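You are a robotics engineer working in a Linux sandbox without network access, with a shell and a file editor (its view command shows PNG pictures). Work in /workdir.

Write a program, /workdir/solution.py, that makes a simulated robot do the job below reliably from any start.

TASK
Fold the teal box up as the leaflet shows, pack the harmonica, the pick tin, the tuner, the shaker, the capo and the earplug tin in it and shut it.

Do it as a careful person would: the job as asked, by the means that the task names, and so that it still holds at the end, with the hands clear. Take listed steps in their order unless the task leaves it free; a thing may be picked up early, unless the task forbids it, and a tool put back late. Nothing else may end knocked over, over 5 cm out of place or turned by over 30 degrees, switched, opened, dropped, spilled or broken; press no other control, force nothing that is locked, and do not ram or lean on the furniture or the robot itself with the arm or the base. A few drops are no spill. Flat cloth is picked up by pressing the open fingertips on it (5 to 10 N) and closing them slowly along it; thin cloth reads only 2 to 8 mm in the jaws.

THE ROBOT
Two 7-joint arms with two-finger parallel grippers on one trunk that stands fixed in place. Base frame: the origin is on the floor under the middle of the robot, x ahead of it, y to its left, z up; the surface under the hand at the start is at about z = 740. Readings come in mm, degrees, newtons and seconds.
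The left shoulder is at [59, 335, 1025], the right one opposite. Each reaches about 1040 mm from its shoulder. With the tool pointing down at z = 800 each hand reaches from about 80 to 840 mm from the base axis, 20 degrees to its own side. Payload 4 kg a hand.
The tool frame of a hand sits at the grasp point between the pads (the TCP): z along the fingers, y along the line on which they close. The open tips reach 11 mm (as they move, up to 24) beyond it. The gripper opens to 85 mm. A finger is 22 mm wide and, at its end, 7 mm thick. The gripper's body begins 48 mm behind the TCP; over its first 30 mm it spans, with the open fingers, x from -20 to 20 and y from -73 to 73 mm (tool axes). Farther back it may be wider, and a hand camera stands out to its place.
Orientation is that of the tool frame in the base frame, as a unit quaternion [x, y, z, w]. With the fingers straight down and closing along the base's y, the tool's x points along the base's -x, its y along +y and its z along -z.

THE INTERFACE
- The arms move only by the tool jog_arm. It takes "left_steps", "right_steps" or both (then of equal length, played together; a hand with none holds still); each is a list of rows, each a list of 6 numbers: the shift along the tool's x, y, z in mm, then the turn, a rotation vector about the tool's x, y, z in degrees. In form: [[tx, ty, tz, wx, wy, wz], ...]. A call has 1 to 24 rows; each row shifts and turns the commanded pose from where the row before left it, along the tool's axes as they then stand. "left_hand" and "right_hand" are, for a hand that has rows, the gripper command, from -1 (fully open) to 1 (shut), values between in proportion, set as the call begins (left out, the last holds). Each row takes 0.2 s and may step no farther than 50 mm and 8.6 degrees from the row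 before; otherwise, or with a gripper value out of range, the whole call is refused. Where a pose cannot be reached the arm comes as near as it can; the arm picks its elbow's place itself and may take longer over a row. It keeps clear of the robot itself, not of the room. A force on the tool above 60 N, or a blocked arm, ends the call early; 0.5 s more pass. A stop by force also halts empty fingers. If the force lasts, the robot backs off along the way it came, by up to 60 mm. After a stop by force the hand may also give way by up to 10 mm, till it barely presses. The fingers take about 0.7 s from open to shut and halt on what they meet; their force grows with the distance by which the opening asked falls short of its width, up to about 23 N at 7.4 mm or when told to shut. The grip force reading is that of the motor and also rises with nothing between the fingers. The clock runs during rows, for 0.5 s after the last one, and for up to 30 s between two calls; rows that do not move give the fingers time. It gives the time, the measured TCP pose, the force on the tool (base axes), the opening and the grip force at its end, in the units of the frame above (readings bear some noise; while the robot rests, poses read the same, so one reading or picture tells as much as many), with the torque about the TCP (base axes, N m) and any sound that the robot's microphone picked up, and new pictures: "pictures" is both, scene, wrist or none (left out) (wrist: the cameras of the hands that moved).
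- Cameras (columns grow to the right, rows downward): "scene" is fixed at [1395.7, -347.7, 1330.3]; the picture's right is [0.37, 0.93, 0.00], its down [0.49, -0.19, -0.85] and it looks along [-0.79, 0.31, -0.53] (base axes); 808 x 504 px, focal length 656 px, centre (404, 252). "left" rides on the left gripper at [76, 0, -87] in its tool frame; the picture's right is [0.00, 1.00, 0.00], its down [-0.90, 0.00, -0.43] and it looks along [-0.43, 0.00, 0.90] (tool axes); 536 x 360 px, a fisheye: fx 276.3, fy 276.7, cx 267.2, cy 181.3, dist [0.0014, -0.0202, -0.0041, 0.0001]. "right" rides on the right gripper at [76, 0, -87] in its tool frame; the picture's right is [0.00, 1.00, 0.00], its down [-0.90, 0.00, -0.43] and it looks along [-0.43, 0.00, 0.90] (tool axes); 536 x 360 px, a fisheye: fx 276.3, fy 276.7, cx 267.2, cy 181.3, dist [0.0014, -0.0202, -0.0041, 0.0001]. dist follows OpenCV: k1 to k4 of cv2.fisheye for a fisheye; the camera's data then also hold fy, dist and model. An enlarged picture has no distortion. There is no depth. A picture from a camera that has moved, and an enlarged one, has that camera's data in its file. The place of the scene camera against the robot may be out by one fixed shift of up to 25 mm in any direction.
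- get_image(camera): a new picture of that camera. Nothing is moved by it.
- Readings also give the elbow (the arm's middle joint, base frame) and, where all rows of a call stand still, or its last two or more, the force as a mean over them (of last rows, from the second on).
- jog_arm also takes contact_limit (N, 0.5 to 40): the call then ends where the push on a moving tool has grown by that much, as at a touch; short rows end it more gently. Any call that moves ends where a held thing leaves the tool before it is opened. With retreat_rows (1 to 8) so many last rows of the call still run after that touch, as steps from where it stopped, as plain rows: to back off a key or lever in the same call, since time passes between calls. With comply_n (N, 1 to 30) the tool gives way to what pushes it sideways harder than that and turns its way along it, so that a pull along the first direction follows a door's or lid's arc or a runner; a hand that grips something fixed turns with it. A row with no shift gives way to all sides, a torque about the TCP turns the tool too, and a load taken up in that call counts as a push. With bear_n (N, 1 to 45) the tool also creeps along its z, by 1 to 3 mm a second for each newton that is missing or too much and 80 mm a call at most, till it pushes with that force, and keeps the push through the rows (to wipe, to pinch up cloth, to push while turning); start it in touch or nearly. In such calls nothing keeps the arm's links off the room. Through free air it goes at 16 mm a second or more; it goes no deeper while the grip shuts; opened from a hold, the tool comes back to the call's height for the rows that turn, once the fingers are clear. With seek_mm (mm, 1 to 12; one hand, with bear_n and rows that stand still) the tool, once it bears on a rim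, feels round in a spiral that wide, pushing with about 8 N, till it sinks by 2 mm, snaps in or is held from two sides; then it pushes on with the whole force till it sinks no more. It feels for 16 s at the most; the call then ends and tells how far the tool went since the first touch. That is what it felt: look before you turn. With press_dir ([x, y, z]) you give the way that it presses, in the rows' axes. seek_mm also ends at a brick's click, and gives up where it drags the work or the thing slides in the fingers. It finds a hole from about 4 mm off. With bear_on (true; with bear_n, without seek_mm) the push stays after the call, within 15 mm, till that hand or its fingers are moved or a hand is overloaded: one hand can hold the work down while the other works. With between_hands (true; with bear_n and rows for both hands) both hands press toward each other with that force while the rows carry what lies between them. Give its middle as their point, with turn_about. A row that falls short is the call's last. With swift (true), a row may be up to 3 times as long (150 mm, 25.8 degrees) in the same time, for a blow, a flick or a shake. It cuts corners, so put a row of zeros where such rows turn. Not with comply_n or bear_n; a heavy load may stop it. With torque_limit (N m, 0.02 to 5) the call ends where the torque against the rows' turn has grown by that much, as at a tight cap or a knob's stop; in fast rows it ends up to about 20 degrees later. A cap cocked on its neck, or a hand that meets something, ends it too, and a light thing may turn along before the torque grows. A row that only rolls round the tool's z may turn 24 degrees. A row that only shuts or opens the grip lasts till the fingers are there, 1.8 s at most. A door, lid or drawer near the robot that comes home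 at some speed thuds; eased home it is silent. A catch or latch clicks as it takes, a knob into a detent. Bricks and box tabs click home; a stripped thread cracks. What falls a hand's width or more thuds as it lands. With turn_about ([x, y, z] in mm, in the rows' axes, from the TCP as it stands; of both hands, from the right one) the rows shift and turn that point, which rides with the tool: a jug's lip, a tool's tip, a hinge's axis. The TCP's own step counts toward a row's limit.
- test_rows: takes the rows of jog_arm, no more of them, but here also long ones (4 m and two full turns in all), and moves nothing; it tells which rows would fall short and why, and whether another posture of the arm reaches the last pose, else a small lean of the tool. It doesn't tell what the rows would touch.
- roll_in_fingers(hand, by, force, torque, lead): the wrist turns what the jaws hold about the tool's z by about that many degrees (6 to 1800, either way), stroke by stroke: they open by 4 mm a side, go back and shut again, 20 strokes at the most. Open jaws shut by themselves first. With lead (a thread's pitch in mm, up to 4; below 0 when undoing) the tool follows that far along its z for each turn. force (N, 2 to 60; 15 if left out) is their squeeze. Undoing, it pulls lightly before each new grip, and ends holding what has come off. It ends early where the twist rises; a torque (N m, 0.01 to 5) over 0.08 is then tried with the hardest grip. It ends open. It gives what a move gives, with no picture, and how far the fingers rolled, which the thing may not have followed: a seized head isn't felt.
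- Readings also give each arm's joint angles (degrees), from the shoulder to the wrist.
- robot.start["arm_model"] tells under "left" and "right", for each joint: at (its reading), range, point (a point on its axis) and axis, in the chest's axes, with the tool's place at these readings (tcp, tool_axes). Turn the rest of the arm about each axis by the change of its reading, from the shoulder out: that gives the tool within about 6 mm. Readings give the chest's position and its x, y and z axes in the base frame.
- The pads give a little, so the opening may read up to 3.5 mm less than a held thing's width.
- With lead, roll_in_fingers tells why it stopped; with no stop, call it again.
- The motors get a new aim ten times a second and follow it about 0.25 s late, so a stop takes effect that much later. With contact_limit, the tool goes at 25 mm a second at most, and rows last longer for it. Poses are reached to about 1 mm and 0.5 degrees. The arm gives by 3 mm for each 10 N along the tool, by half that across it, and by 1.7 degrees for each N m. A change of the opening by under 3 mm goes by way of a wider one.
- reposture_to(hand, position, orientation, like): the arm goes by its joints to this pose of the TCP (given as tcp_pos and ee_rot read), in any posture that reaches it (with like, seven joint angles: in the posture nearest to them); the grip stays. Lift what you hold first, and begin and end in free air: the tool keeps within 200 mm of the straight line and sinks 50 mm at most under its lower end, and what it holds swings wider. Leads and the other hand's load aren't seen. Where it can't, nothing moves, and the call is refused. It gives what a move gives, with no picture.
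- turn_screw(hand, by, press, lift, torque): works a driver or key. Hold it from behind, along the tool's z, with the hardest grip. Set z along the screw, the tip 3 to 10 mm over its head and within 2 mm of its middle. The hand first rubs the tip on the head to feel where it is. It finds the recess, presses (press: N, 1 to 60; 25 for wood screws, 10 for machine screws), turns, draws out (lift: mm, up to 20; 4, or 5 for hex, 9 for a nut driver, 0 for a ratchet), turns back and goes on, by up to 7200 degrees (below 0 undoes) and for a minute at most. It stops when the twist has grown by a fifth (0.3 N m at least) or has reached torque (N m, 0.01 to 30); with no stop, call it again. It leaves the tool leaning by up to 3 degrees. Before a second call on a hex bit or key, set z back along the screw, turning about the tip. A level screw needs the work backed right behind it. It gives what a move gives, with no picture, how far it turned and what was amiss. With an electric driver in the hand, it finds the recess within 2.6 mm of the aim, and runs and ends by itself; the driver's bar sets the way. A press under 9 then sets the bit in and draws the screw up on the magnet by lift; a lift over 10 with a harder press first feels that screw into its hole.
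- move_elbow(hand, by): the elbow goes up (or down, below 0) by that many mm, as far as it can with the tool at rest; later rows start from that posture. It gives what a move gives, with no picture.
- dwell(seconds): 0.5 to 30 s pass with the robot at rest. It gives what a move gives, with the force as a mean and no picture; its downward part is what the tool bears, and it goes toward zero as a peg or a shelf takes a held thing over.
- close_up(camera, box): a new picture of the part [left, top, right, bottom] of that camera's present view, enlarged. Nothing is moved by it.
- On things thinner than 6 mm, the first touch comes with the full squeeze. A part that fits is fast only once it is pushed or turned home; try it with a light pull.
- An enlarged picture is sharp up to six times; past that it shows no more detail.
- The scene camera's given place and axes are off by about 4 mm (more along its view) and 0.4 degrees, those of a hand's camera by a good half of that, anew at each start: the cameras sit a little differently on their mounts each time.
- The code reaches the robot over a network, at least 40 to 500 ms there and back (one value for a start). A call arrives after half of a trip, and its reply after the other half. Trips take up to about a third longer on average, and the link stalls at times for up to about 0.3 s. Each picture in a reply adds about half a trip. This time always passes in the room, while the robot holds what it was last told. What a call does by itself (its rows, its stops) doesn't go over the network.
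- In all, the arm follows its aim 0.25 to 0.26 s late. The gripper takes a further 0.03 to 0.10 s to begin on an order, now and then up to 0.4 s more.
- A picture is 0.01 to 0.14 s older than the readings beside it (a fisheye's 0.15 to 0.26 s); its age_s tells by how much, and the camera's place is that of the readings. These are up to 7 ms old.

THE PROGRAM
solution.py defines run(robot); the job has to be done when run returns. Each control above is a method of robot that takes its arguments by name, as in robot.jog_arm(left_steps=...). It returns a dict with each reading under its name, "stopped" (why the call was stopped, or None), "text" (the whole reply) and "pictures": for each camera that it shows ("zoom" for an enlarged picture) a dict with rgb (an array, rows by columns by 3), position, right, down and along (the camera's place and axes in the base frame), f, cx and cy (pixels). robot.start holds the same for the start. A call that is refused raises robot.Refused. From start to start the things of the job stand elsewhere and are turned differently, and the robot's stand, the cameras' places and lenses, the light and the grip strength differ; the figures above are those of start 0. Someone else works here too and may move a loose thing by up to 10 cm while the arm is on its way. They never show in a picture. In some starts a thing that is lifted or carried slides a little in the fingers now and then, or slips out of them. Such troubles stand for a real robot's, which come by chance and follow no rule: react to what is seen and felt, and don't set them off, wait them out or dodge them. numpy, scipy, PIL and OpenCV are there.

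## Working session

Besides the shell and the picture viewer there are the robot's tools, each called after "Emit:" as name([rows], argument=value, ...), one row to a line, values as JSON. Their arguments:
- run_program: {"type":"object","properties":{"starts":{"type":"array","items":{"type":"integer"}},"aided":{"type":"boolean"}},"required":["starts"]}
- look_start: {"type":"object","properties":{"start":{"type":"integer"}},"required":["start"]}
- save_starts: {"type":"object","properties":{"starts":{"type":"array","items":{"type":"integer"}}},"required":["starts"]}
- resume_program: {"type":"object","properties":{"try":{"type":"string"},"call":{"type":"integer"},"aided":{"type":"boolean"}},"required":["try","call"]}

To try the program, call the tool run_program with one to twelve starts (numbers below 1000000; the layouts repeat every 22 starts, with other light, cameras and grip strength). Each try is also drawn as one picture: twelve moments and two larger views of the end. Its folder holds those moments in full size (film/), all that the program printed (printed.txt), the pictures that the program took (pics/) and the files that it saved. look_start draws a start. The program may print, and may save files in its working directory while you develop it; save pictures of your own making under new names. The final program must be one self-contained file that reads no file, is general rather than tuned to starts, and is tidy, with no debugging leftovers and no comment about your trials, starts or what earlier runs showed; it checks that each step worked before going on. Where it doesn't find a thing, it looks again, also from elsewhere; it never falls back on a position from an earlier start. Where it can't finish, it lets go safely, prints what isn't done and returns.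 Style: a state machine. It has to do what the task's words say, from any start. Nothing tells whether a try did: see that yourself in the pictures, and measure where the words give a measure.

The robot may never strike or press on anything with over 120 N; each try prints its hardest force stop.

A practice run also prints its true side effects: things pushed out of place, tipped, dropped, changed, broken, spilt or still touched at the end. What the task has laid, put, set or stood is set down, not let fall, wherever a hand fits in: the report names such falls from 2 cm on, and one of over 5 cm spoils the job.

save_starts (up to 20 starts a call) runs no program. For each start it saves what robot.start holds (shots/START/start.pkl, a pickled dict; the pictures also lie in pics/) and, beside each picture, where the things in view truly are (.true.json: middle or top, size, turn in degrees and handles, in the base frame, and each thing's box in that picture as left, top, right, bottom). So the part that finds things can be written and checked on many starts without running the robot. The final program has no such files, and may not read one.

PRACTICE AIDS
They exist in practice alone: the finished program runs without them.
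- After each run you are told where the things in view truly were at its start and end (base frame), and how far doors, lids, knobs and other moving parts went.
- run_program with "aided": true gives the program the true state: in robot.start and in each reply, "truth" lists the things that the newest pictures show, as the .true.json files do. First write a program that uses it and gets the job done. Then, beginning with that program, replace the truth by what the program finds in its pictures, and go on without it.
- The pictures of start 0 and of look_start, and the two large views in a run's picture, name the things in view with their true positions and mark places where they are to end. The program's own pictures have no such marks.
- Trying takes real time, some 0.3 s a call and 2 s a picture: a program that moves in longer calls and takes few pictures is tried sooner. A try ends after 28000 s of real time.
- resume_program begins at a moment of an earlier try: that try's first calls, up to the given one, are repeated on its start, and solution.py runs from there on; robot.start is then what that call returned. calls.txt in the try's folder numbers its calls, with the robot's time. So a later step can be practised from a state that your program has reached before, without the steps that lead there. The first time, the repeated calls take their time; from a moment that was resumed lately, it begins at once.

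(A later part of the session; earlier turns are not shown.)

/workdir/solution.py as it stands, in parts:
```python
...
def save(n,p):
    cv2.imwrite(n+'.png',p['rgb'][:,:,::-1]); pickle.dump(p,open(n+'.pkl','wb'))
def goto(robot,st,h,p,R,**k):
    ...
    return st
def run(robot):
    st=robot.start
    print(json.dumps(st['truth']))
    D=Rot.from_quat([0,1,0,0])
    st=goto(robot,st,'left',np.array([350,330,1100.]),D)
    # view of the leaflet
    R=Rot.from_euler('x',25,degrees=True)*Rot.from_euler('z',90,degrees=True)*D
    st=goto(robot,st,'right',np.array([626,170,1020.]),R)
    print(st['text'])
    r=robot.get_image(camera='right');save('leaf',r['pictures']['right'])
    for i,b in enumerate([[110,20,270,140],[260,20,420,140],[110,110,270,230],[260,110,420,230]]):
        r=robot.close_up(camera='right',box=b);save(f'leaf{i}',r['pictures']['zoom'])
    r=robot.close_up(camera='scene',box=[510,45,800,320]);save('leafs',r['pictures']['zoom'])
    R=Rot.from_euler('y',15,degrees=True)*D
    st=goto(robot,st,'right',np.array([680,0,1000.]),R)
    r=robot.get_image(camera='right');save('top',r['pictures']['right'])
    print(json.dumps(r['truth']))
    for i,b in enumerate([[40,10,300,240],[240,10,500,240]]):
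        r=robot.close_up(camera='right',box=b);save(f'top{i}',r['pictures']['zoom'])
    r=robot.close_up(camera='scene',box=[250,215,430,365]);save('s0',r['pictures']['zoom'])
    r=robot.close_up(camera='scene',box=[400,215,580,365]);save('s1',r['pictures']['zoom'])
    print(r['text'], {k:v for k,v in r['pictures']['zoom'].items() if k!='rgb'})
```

View /workdir/runs/003_start0/leaf.png

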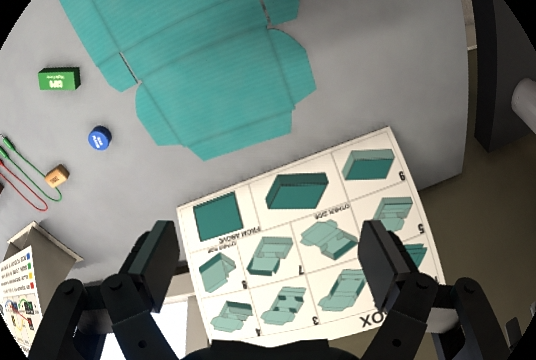

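```bash
cd /workdir && python3 - <<'E'
s=open('solution.py').read()
s=s[:s.index('def run')]+'''
def run(robot):
    st=robot.start
    D=Rot.from_quat([0,1,0,0])
    st=goto(robot,st,'left',np.array([350,330,1100.]),D)
    R=Rot.from_euler('x',25,degrees=True)*Rot.from_euler('z',90,degrees=True)*D
    st=goto(robot,st,'right',np.array([626,170,1020.]),R)
    print(st['text'])
    for i,(x,y) in enumerate([(345,287),(285,303),(232,315),(395,213),(328,240),(270,255),(215,270),(368,165),(296,190)]):
        r=robot.close_up(camera='right',box=[x-42,y-42,x+42,y+42]);save(f'leaf{i}',r['pictures']['zoom'])
    r=robot.close_up(camera='scene',box=[560,60,700,150]);save('leafs',r['pictures']['zoom'])
'''
open('solution.py','w').write(s)
E
grep -A22 -m1 "^time" runs/003_start0/printed.txt | cut -c1-300
```

```text
time: 6.2
left_tcp_pos: [350.5, 329.1, 1102.0]
left_ee_rot: [0.0, 1.0, 0.001, -0.002]
left_contact_force: [0.1, 0.3, 0.8]
left_wrist_torque: [0.02, -0.02, -0.02]
left_gripper_width: 85.0
left_gripper_force: 0.1
left_joint angles: [-94.1, 8.1, -101.7, 97.5, 8.0, 84.4, 171.5]
left_elbow: [40.8, 381.8, 1441.1]
right_tcp_pos: [569.5, 72.2, 1036.2]
right_ee_rot: [-0.534, 0.829, 0.12, 0.118]
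right_contact_force: [0.8, -0.9, 0.2]
right_wrist_torque: [0.01, -0.03, 0.01]
right_gripper_width: 85.2
right_gripper_force: 0.1
right_joint angles: [9.4, 71.4, -114.3, 55.0, 84.5, 101.1, 175.3]
right_elbow: [453.0, -277.8, 1163.9]
right hand out of reach, approached as far as the arm can: row 9 (row 9: joint 7 at its end (1 is at the shoulder); short by 6.0 mm and 1.0 degrees)
right joints allow a turn about the tool's z of: [360.0, 0.0]
chest position: [0.1, -0.2, 1025.0]
chest axes: [[1.0, 0.0, 0.0], [0.0, 1.0, 0.0], [0.0, 0.0, 1.0]]
[{"name": "teal box", "centre": [623.0, -70.0, 741.0], "size": [193.0, 143.0, 3.0], "yaw": -5.0, "tilt": 0, "foot_top_z": [740.0, 743.0]}, {"name": "harmonica", "centre": [408.0, -158.0, 750.0], "size": [100.0, 27.0, 20.0], "yaw": 44.0, "tilt": 0, "foot_top_z": [740.0, 760.0]}, {"name": "teal box in
3.36 times; it has an f, cx and cy of its own {'position': array([1395.7, -347.7, 1330.3]), 'right': array([0.366 , 0.9306, 0.    ]), 'down': array([ 0.4936, -0.1941, -0.8478]), 'along': array([-0.7889,  0.3102, -0.5304]), 'f': 2204.5, 'cx': 115.0, 'cy': 124.3, 'age_s': 0.109}
```

Emit:
run_program(starts=[0], aided=true)

```text
start 0: the program ran to its end; ended at 10 s after 12 calls; force stops 0; side effects: none; picture: runs/004_start0/film.png
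truly, at the start (base frame, mm): teal box middle [623.0, -70.0, 741.0], turned -5.0 degrees; harmonica middle [408.0, -158.0, 750.0], turned 44.0 degrees; teal box inside top [623.0, -68.0, 743.0], turned -5.0 degrees; pick tin middle [445.0, -14.0, 748.0], turned 128.0 degrees; tuner middle [352.0, -28.0, 751.0], turned -176.0 degrees; shaker middle [1011.0, 89.0, 750.0], turned 177.0 degrees; capo middle [837.0, -44.0, 749.0], turned -37.0 degrees; earplug tin middle [849.0, 80.0, 749.0], turned 67.0 degrees; teal box left lid wing middle [531.0, 127.0, 741.0], turned to 0.0 degrees (shut 90.0, open 0.0); leaflet middle [626.0, 379.0, 873.0], turned 1.0 degrees; teal box lid flap middle [647.0, 200.0, 741.0], turned to 0.0 degrees (shut 90.0, open 0.0); teal box lid middle [640.0, 115.0, 741.0], turned to -0.0 degrees (shut 90.0, open 0.0); teal box left back ear middle [512.0, 35.0, 741.0], turned to 0.0 degrees (shut 90.0, open 0.0); teal box back wall middle [632.0, 25.0, 741.0], turned to -0.0 degrees (shut 90.0, open 0.0); teal box left side middle [504.0, -59.0, 741.0], turned to 0.0 degrees (shut 90.0, open 0.0); teal box left front ear middle [495.0, -156.0, 741.0], turned to -0.0 degrees (shut 90.0, open 0.0)
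truly, at the end (base frame, mm): teal box middle [623.0, -70.0, 741.0], turned -5.0 degrees; harmonica middle [408.0, -158.0, 750.0], turned 44.0 degrees; teal box inside top [623.0, -68.0, 743.0], turned -5.0 degrees; pick tin middle [445.0, -14.0, 748.0], turned 128.0 degrees; tuner middle [352.0, -28.0, 751.0], turned -176.0 degrees; shaker middle [1011.0, 89.0, 750.0], turned 177.0 degrees; capo middle [837.0, -44.0, 749.0], turned -37.0 degrees; earplug tin middle [849.0, 80.0, 749.0], turned 67.0 degrees; teal box left lid wing middle [531.0, 127.0, 741.0], turned to 0.0 degrees (shut 90.0, open 0.0); teal box left back ear middle [512.0, 35.0, 741.0], turned to 0.0 degrees (shut 90.0, open 0.0); teal box back wall middle [632.0, 25.0, 741.0], turned to -0.0 degrees (shut 90.0, open 0.0); teal box lid middle [640.0, 115.0, 741.0], turned to -0.0 degrees (shut 90.0, open 0.0); teal box left side middle [504.0, -59.0, 741.0], turned to 0.0 degrees (shut 90.0, open 0.0); teal box lid flap middle [647.0, 200.0, 741.0], turned to 0.0 degrees (shut 90.0, open 0.0); teal box right lid wing middle [749.0, 108.0, 741.0], turned to 0.0 degrees (shut 90.0, open 0.0); teal box right back ear middle [751.0, 14.0, 741.0], turned to 0.0 degrees (shut 90.0, open 0.0)
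truly, parts that move: teal box left lid wing turns from 90 (shut) to 0 (open) degrees: 0 at the start, 0 to 0 on the way, 0 at the end; teal box lid flap turns from 90 (shut) to 0 (open) degrees: 0 at the start, 0 to 0 on the way, 0 at the end; teal box lid turns from 90 (shut) to 0 (open) degrees: -0 at the start, -0 to -0 on the way, -0 at the end; teal box left back ear turns from 90 (shut) to 0 (open) degrees: 0 at the start, 0 to 0 on the way, 0 at the end; teal box back wall turns from 90 (shut) to 0 (open) degrees: -0 at the start, -0 to -0 on the way, -0 at the end; teal box left side turns from 90 (shut) to 0 (open) degrees: 0 at the start, 0 to 0 on the way, 0 at the end; teal box left front ear turns from 90 (shut) to 0 (open) degrees: -0 at the start, -0 to -0 on the way, -0 at the end; teal box inner wall turns from 90 (shut) to 0 (open) degrees: -0 at the start, -0 to -0 on the way, -0 at the end
time: 6.2
left_tcp_pos: [350.5, 329.1, 1102.0]
left_ee_rot: [0.0, 1.0, 0.001, -0.002]
left_contact_force: [0.1, 0.3, 0.8]
left_wrist_torque: [0.02, -0.02, -0.02]
left_gripper_width: 85.0
left_gripper_force: 0.1
left_joint angles: [-94.1, 8.1, -101.7, 97.5, 8.0, 84.4, 171.5]
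left_elbow: [40.8, 381.8, 1441.1]
right_tcp_pos: [569.5, 72.2, 1036.2]
right_ee_rot: [-0.534, 0.829, 0.12, 0.118]
right_contact_force: [0.8, -0.9, 0.2]
right_wrist_torque: [0.01, -0.03, 0.01]
right_gripper_width: 85.2
right_gripper_force: 0.1
right_joint angles: [9.4, 71.4, -114.3, 55.0, 84.5, 101.1, 175.3]
right_elbow: [453.0, -277.8, 1163.9]
right hand out of reach, approached as far as the arm can: row 9 (row 9: joint 7 at its end (1 is at the shoulder); short by 6.0 mm and 1.0 degrees)
right joints allow a turn about the tool's z of: [360.0, 0.0]
chest position: [0.1, -0.2, 1025.0]
chest axes: [[1.0, 0.0, 0.0], [0.0, 1.0, 0.0], [0.0, 0.0, 1.0]]
```

```bash
cd /workdir && d=$(ls -d runs/*|tail -1) && python3 -c "
import cv2,numpy as np
ims=[cv2.imread('$d/leaf%d.png'%i)[::-1,::-1] for i in range(9)]
cv2.imwrite('pics/leaf.png',np.vstack([np.hstack(ims[i:i+3]) for i in (0,3,6)]))"; cp $d/leafs.png pics/leafs.png
```

```text
(no output)
```

View /workdir/pics/leaf.png

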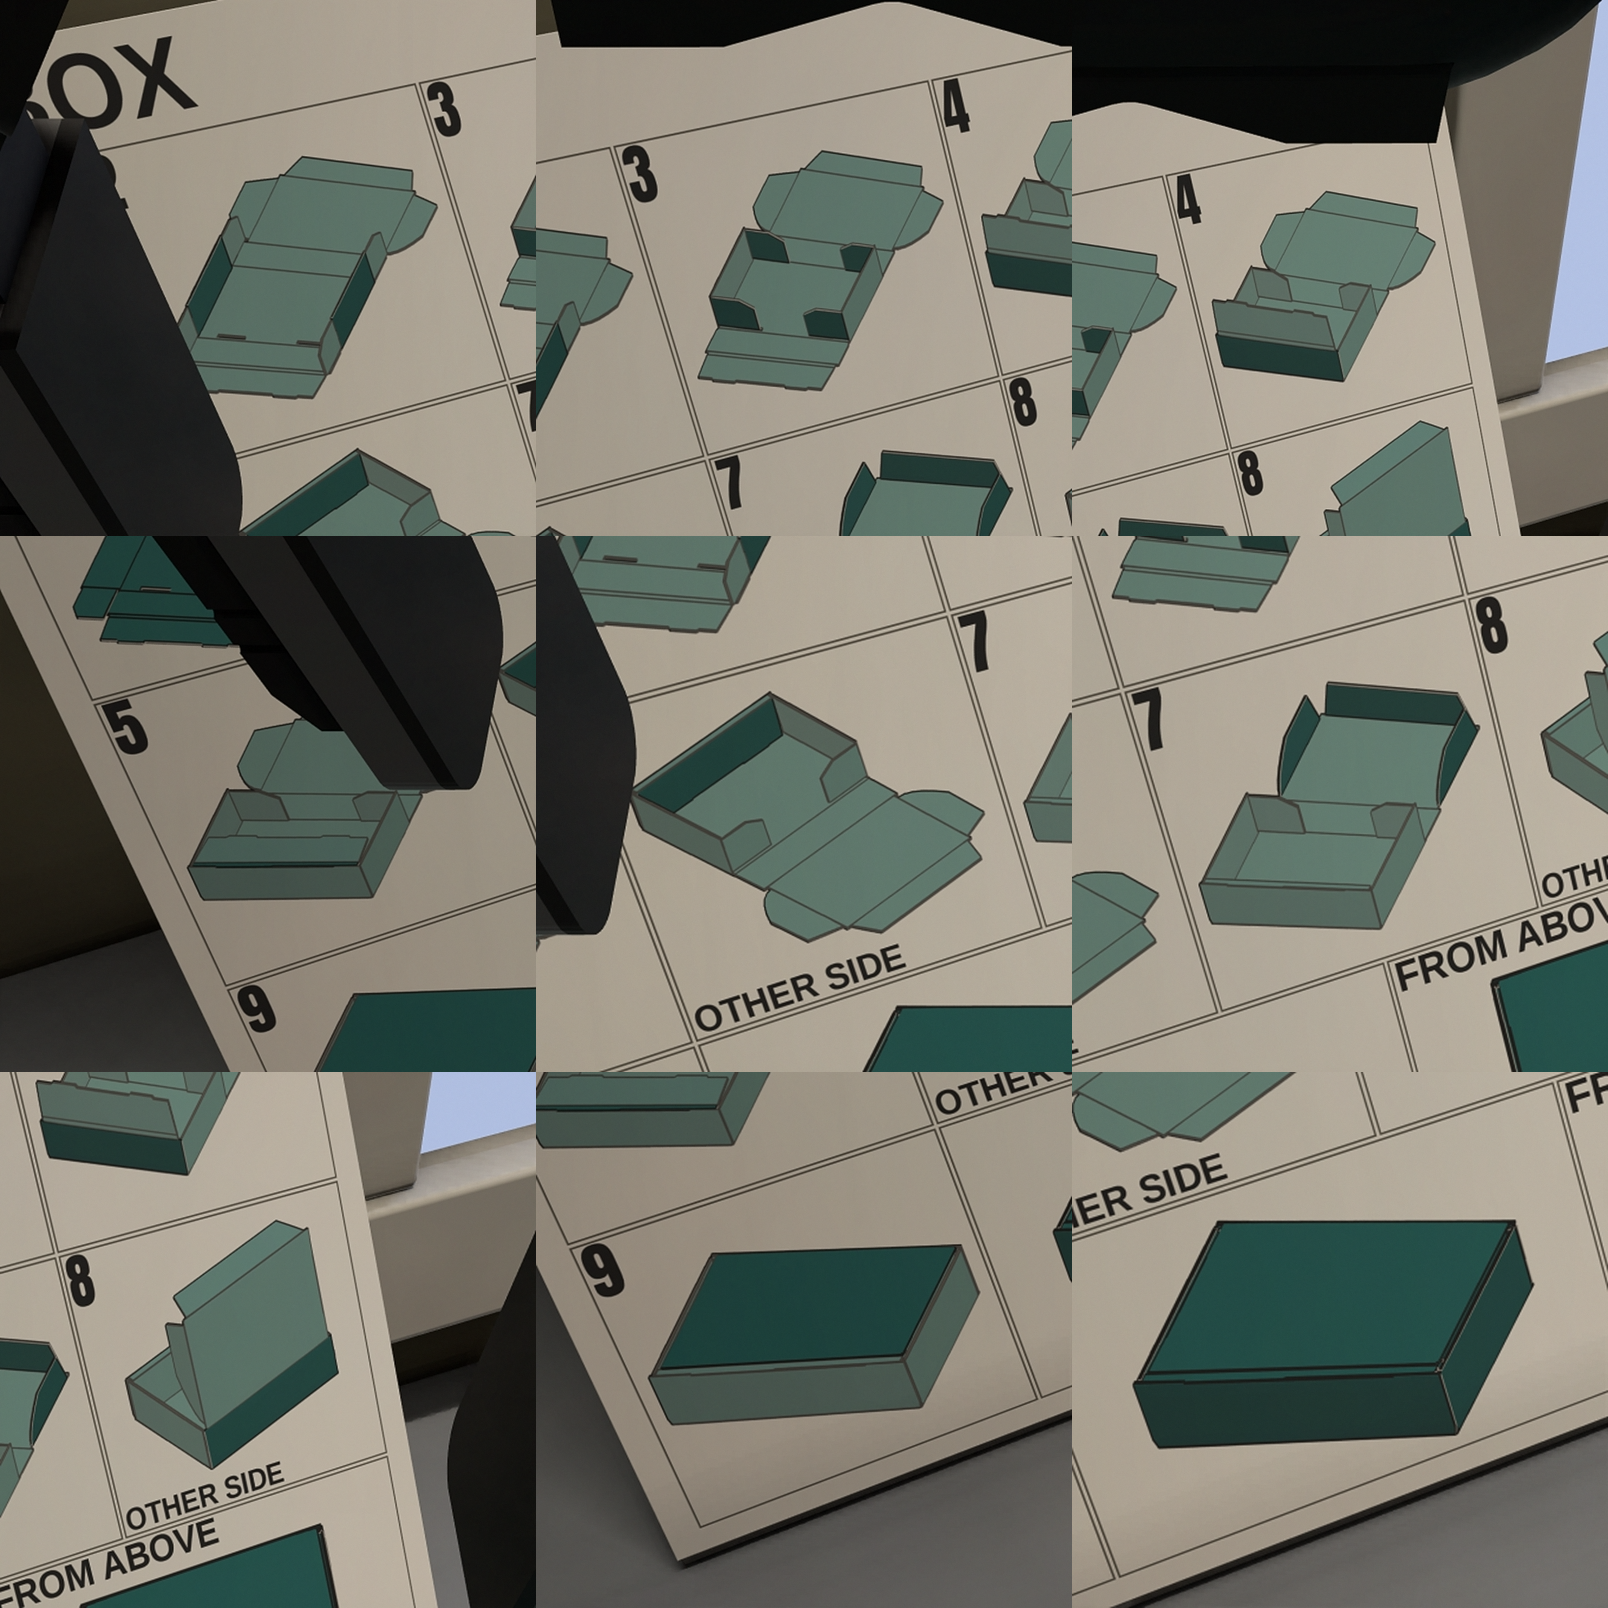

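View /workdir/pics/leafs.png

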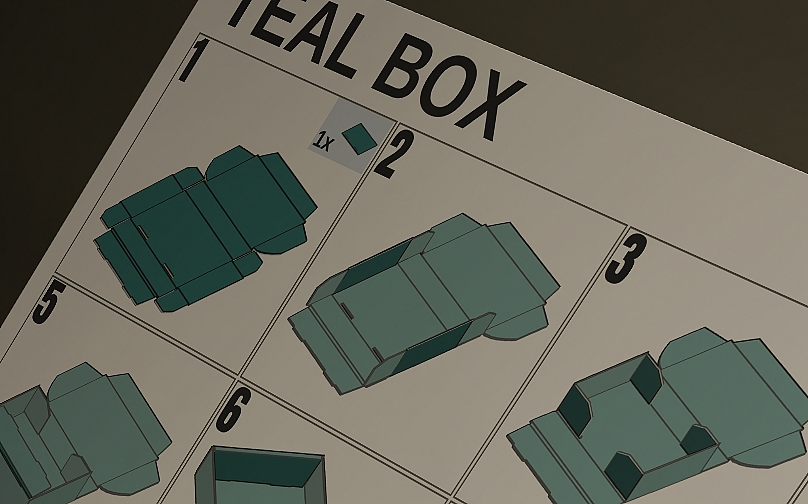

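```bash
cd /workdir && cat > dev/geo.py <<'E'
import json,glob,numpy as np,collections
acc=collections.defaultdict(list)
for s in range(22):
    th={}
    for c in ['scene','left','right']:
        for t in json.load(open(f'shots/{s}/pics/000_{c}.true.json'))['things']:
            th.setdefault(t['name'],t)
    b=th['teal box'];c=np.array(b['centre'])
    l=np.array(th['teal box lid']['centre'])-c if 'teal box lid' in th else None
    a=np.radians(b['yaw'])
    if l is not None: a=np.arctan2(l[1],l[0])-np.pi/2
    if 'teal box lid flap' in th:
        l=np.array(th['teal box lid flap']['centre'])-c;a=np.arctan2(l[1],l[0])-np.pi/2
    R=np.array([[np.cos(a),np.sin(a),0],[-np.sin(a),np.cos(a),0],[0,0,1]])
    for n,t in th.items():
        if 'pivot' in t: acc[n].append(np.r_[R@(t['centre']-c),R@(t['pivot']-c),R@t['axis'],t['shut_open'],R@(t['handles'][0]-c) if 'handles' in t else [0,0,0]])
        elif n not in ('teal box','harmonica','pick tin','tuner','shaker','capo','earplug tin','leaflet','teal box inside'): print(s,t)
np.set_printoptions(precision=1,suppress=True,linewidth=200)
for n,v in acc.items(): print(n,len(v),np.mean(v,0),np.std(v,0).max())
E
python3 dev/geo.py
cat > dev/cam.py <<'E'
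import numpy as np,cv2
def project(p,X):
    d=np.asarray(X,float)-p['position']
    x,y,z=d@p['right'],d@p['down'],d@p['along']
    if p.get('model')=='fisheye':
        r=np.hypot(x,y)+1e-9;t=np.arctan2(r,z);k=p['dist'];t2=t*t
        td=t*(1+t2*(k[0]+t2*(k[1]+t2*(k[2]+t2*k[3]))))
        return np.stack([p['cx']+p['f']*td*x/r,p['cy']+p['fy']*td*y/r],-1)
    return np.stack([p['cx']+p['f']*x/z,p['cy']+p.get('fy',p['f'])*y/z],-1)
def ortho(p,c,yaw,xr,yr,z,s):
    u,v=np.meshgrid(np.arange(xr[0],xr[1],1/s),np.arange(yr[1],yr[0],-1/s))
    a=np.radians(yaw)
    X=np.stack([c[0]+u*np.cos(a)-v*np.sin(a),c[1]+u*np.sin(a)+v*np.cos(a),u*0+z],-1)
    m=project(p,X).astype(np.float32)
    return cv2.remap(p['rgb'],m[...,0]-.5,m[...,1]-.5,cv2.INTER_CUBIC)[:,:,::-1].copy()
E
python3 - <<'E'
s=open('/workdir/solution.py').read()
s=s[:s.index('def run')]+open('/workdir/dev/cam.py').read()+'''
def run(robot):
    st=robot.start
    D=Rot.from_quat([0,1,0,0])
    st=goto(robot,st,'left',np.array([350,330,1100.]),D)
    R=Rot.from_euler('y',10,degrees=True)*D
    k=0
    for y,vs in ((-140,(-135,-45)),(90,(45,135,235))):
        st=goto(robot,st,'right',np.array([790,y,990.]),R)
        p=robot.get_image(camera='right')['pictures']['right'];save(f'top{y}',p)
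        for v in vs:
            for u in (-95,0,95):
                X=np.array([623,-70,743])+Rot.from_euler('z',-5.2,degrees=True).apply([u,v,0])
                x,yy=project(p,X)
                r=robot.close_up(camera='right',box=[int(x-50),max(0,int(yy-50)),int(x+50),int(yy+50)]);save(f'z{k}',r['pictures']['zoom']);k+=1
                for t in r['truth']:
                    if any(w in t['name'] for w in ('front wall','inner','top','rim','roll','strip')): print(t)
    for g in (-1,0,1):
        r=robot.jog_arm(right_steps=[[0]*6]*4,right_hand=g,pictures='both');print(r['right_gripper_width'])
'''
open('/workdir/solution.py','w').write(s)
E
```

```text
teal box left lid wing 22 [-109.7  188.4    0.   -91.9  185.5    0.     0.     1.     0.    90.     0.  -123.   199.1    0. ] 0.6990906019626432
teal box lid flap 19 [  0.  270.9   0.    0.1 251.6   0.    1.   -0.    0.   90.    0.   -0.  282.6   0. ] 0.42392892594377896
teal box lid 17 [  0.1 185.4   0.   -0.1 118.6   0.    1.   -0.    0.   90.    0.    0.    0.    0. ] 0.4766908061108592
teal box left back ear 18 [-119.9   94.9    0.  -120.7   68.3    0.     1.    -0.     0.    90.     0.  -110.5  114.7    0. ] 0.6149879280144953
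teal box back wall 9 [-0.2 95.3  0.   0.  71.6  0.   1.  -0.   0.  90.   0.   0.   0.   0. ] 0.46969670553679976
teal box left side 10 [-120.2    0.2    0.   -96.5    0.2    0.     0.     1.     0.    90.     0.     0.     0.     0. ] 0.7141108233958589
teal box left front ear 18 [-120.1  -97.2    0.  -120.7  -68.     0.    -1.     0.     0.    90.     0.  -110.5 -120.1    0. ] 0.5629170613258457
teal box right lid wing 4 [109.5 188.4   0.   91.8 185.3   0.   -0.   -1.    0.   90.    0.  122.8 199.4   0. ] 0.4442896334000315
teal box inner wall 15 [   0.1 -148.4    0.     0.  -125.2    0.    -1.     0.     0.    90.     0.     0.2 -163.6    0. ] 0.6348892868786261
teal box wall top 14 [   0.1 -121.9    0.     0.1 -118.7    0.    -1.     0.     0.    90.     0.     0.     0.     0. ] 0.6208177303061072
teal box right front ear 4 [ 119.8  -97.6    0.   120.7  -68.2    0.    -1.     0.     0.    90.     0.   115.6 -119.9    0. ] 0.9453079629102856
teal box front wall 12 [  0.1 -95.    0.    0.1 -71.5   0.   -1.    0.    0.   90.    0.    0.    0.    0. ] 0.4264565323014723
```

Emit:
run_program(starts=[0], aided=true)

```text
start 0: the program ran to its end; ended at 20 s after 23 calls; force stops 0; side effects: none; picture: runs/005_start0/film.png
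truly, at the start (base frame, mm): teal box middle [623.0, -70.0, 741.0], turned -5.0 degrees; harmonica middle [408.0, -158.0, 750.0], turned 44.0 degrees; teal box inside top [623.0, -68.0, 743.0], turned -5.0 degrees; pick tin middle [445.0, -14.0, 748.0], turned 128.0 degrees; tuner middle [352.0, -28.0, 751.0], turned -176.0 degrees; shaker middle [1011.0, 89.0, 750.0], turned 177.0 degrees; capo middle [837.0, -44.0, 749.0], turned -37.0 degrees; earplug tin middle [849.0, 80.0, 749.0], turned 67.0 degrees; teal box left lid wing middle [531.0, 127.0, 741.0], turned to 0.0 degrees (shut 90.0, open 0.0); leaflet middle [626.0, 379.0, 873.0], turned 1.0 degrees; teal box lid flap middle [647.0, 200.0, 741.0], turned to 0.0 degrees (shut 90.0, open 0.0); teal box lid middle [640.0, 115.0, 741.0], turned to -0.0 degrees (shut 90.0, open 0.0); teal box left back ear middle [512.0, 35.0, 741.0], turned to 0.0 degrees (shut 90.0, open 0.0); teal box back wall middle [632.0, 25.0, 741.0], turned to -0.0 degrees (shut 90.0, open 0.0); teal box left side middle [504.0, -59.0, 741.0], turned to 0.0 degrees (shut 90.0, open 0.0); teal box left front ear middle [495.0, -156.0, 741.0], turned to -0.0 degrees (shut 90.0, open 0.0)
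truly, at the end (base frame, mm): teal box middle [623.0, -70.0, 741.0], turned -5.0 degrees; harmonica middle [408.0, -158.0, 750.0], turned 44.0 degrees; teal box inside top [623.0, -68.0, 743.0], turned -5.0 degrees; pick tin middle [445.0, -14.0, 748.0], turned 128.0 degrees; tuner middle [352.0, -28.0, 751.0], turned -176.0 degrees; shaker middle [1011.0, 89.0, 750.0], turned 177.0 degrees; capo middle [837.0, -44.0, 749.0], turned -37.0 degrees; earplug tin middle [849.0, 80.0, 749.0], turned 67.0 degrees; teal box front wall middle [615.0, -165.0, 741.0], turned to -0.0 degrees (shut 90.0, open 0.0); teal box right front ear middle [734.0, -178.0, 741.0], turned to -0.0 degrees (shut 90.0, open 0.0); teal box wall top middle [612.0, -192.0, 741.0], turned to -0.0 degrees (shut 90.0, open 0.0); teal box inner wall middle [610.0, -218.0, 741.0], turned to -0.0 degrees (shut 90.0, open 0.0); teal box right side middle [743.0, -81.0, 741.0], turned to 0.0 degrees (shut 90.0, open 0.0); teal box left front ear middle [495.0, -156.0, 741.0], turned to -0.0 degrees (shut 90.0, open 0.0); teal box back wall middle [632.0, 25.0, 741.0], turned to -0.0 degrees (shut 90.0, open 0.0); teal box right back ear middle [751.0, 14.0, 741.0], turned to 0.0 degrees (shut 90.0, open 0.0)
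truly, parts that move: teal box left lid wing turns from 90 (shut) to 0 (open) degrees: 0 at the start, 0 to 0 on the way, 0 at the end; teal box lid flap turns from 90 (shut) to 0 (open) degrees: 0 at the start, 0 to 0 on the way, 0 at the end; teal box lid turns from 90 (shut) to 0 (open) degrees: -0 at the start, -0 to -0 on the way, -0 at the end; teal box left back ear turns from 90 (shut) to 0 (open) degrees: 0 at the start, 0 to 0 on the way, 0 at the end; teal box back wall turns from 90 (shut) to 0 (open) degrees: -0 at the start, -0 to -0 on the way, -0 at the end; teal box left side turns from 90 (shut) to 0 (open) degrees: 0 at the start, 0 to 0 on the way, 0 at the end; teal box left front ear turns from 90 (shut) to 0 (open) degrees: -0 at the start, -0 to -0 on the way, -0 at the end; teal box inner wall turns from 90 (shut) to 0 (open) degrees: -0 at the start, -0 to -0 on the way, -0 at the end
dles': [[609.0, -233.0, 741.0]], 'moves': 'turns', 'axis': [-1.0, 0.09, 0.0], 'pivot': [612.0, -195.0, 741.0], 'now': -0.0, 'shut_open': [90.0, 0.0]}
{'name': 'teal box front wall', 'centre': [615.0, -165.0, 741.0], 'moves': 'turns', 'axis': [-1.0, 0.09, 0.0], 'pivot': [617.0, -141.0, 741.0], 'now': -0.0, 'shut_open': [90.0, 0.0]}
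{'name': 'teal box wall top', 'centre': [612.0, -192.0, 741.0], 'moves': 'turns', 'axis': [-1.0, 0.09, 0.0], 'pivot': [613.0, -188.0, 741.0], 'now': -0.0, 'shut_open': [90.0, 0.0]}
{'name': 'teal box inner wall', 'centre': [610.0, -218.0, 741.0], 'handles': [[609.0, -233.0, 741.0]], 'moves': 'turns', 'axis': [-1.0, 0.09, 0.0], 'pivot': [612.0, -195.0, 741.0], 'now': -0.0, 'shut_open': [90.0, 0.0]}
{'name': 'teal box front wall', 'centre': [615.0, -165.0, 741.0], 'moves': 'turns', 'axis': [-1.0, 0.09, 0.0], 'pivot': [617.0, -141.0, 741.0], 'now': -0.0, 'shut_open': [90.0, 0.0]}
{'name': 'teal box wall top', 'centre': [612.0, -192.0, 741.0], 'moves': 'turns', 'axis': [-1.0, 0.09, 0.0], 'pivot': [613.0, -188.0, 741.0], 'now': -0.0, 'shut_open': [90.0, 0.0]}
{'name': 'teal box inner wall', 'centre': [610.0, -218.0, 741.0], 'handles': [[609.0, -233.0, 741.0]], 'moves': 'turns', 'axis': [-1.0, 0.09, 0.0], 'pivot': [612.0, -195.0, 741.0], 'now': -0.0, 'shut_open': [90.0, 0.0]}
{'name': 'teal box front wall', 'centre': [615.0, -165.0, 741.0], 'moves': 'turns', 'axis': [-1.0, 0.09, 0.0], 'pivot': [617.0, -141.0, 741.0], 'now': -0.0, 'shut_open': [90.0, 0.0]}
{'name': 'teal box wall top', 'centre': [612.0, -192.0, 741.0], 'moves': 'turns', 'axis': [-1.0, 0.09, 0.0], 'pivot': [613.0, -188.0, 741.0], 'now': -0.0, 'shut_open': [90.0, 0.0]}
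{'name': 'teal box inner wall', 'centre': [610.0, -218.0, 741.0], 'handles': [[609.0, -233.0, 741.0]], 'moves': 'turns', 'axis': [-1.0, 0.09, 0.0], 'pivot': [612.0, -195.0, 741.0], 'now': -0.0, 'shut_open': [90.0, 0.0]}
{'name': 'teal box front wall', 'centre': [615.0, -165.0, 741.0], 'moves': 'turns', 'axis': [-1.0, 0.09, 0.0], 'pivot': [617.0, -141.0, 741.0], 'now': -0.0, 'shut_open': [90.0, 0.0]}
{'name': 'teal box wall top', 'centre': [612.0, -192.0, 741.0], 'moves': 'turns', 'axis': [-1.0, 0.09, 0.0], 'pivot': [613.0, -188.0, 741.0], 'now': -0.0, 'shut_open': [90.0, 0.0]}
{'name': 'teal box inner wall', 'centre': [610.0, -218.0, 741.0], 'handles': [[609.0, -233.0, 741.0]], 'moves': 'turns', 'axis': [-1.0, 0.09, 0.0], 'pivot': [612.0, -195.0, 741.0], 'now': -0.0, 'shut_open': [90.0, 0.0]}
85.2
43.0
0.2
```

```bash
cd /workdir && python3 - <<'E'
import sys;sys.path.insert(0,'dev')
from cam import *
import pickle
S=3
out=None;k=0
xr=(-160,160);yr=(-190,310)
u,v=np.meshgrid(np.arange(xr[0],xr[1],1/S),np.arange(yr[1],yr[0],-1/S))
best=u*0+1e9
for vv in (-135,-45,45,135,235):
    for uu in (-95,0,95):
        p=pickle.load(open(f'runs/005_start0/z{k}.pkl','rb'));k+=1
        o=ortho(p,(623,-70),-5.2,xr,yr,743,S)
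        if out is None: out=o*0
        d=np.hypot(u-uu,v-vv)+1e4*(o.sum(2)==0)
        m=d<best;out[m]=o[m];best[m]=d[m]
out=cv2.convertScaleAbs(out,alpha=1.5)
for x in range(-160,161,20):
    cv2.putText(out,str(x),((x-xr[0])*S-10,12),0,.35,(0,0,255))
    for y in range(-180,310,20):
        cv2.circle(out,((x-xr[0])*S,(yr[1]-y)*S),1,(0,0,255),-1)
        if x==-160: cv2.putText(out,str(y),(2,(yr[1]-y)*S),0,.35,(0,0,255))
cv2.imwrite('pics/ortho.png',out)
E
```

```text
(no output)
```

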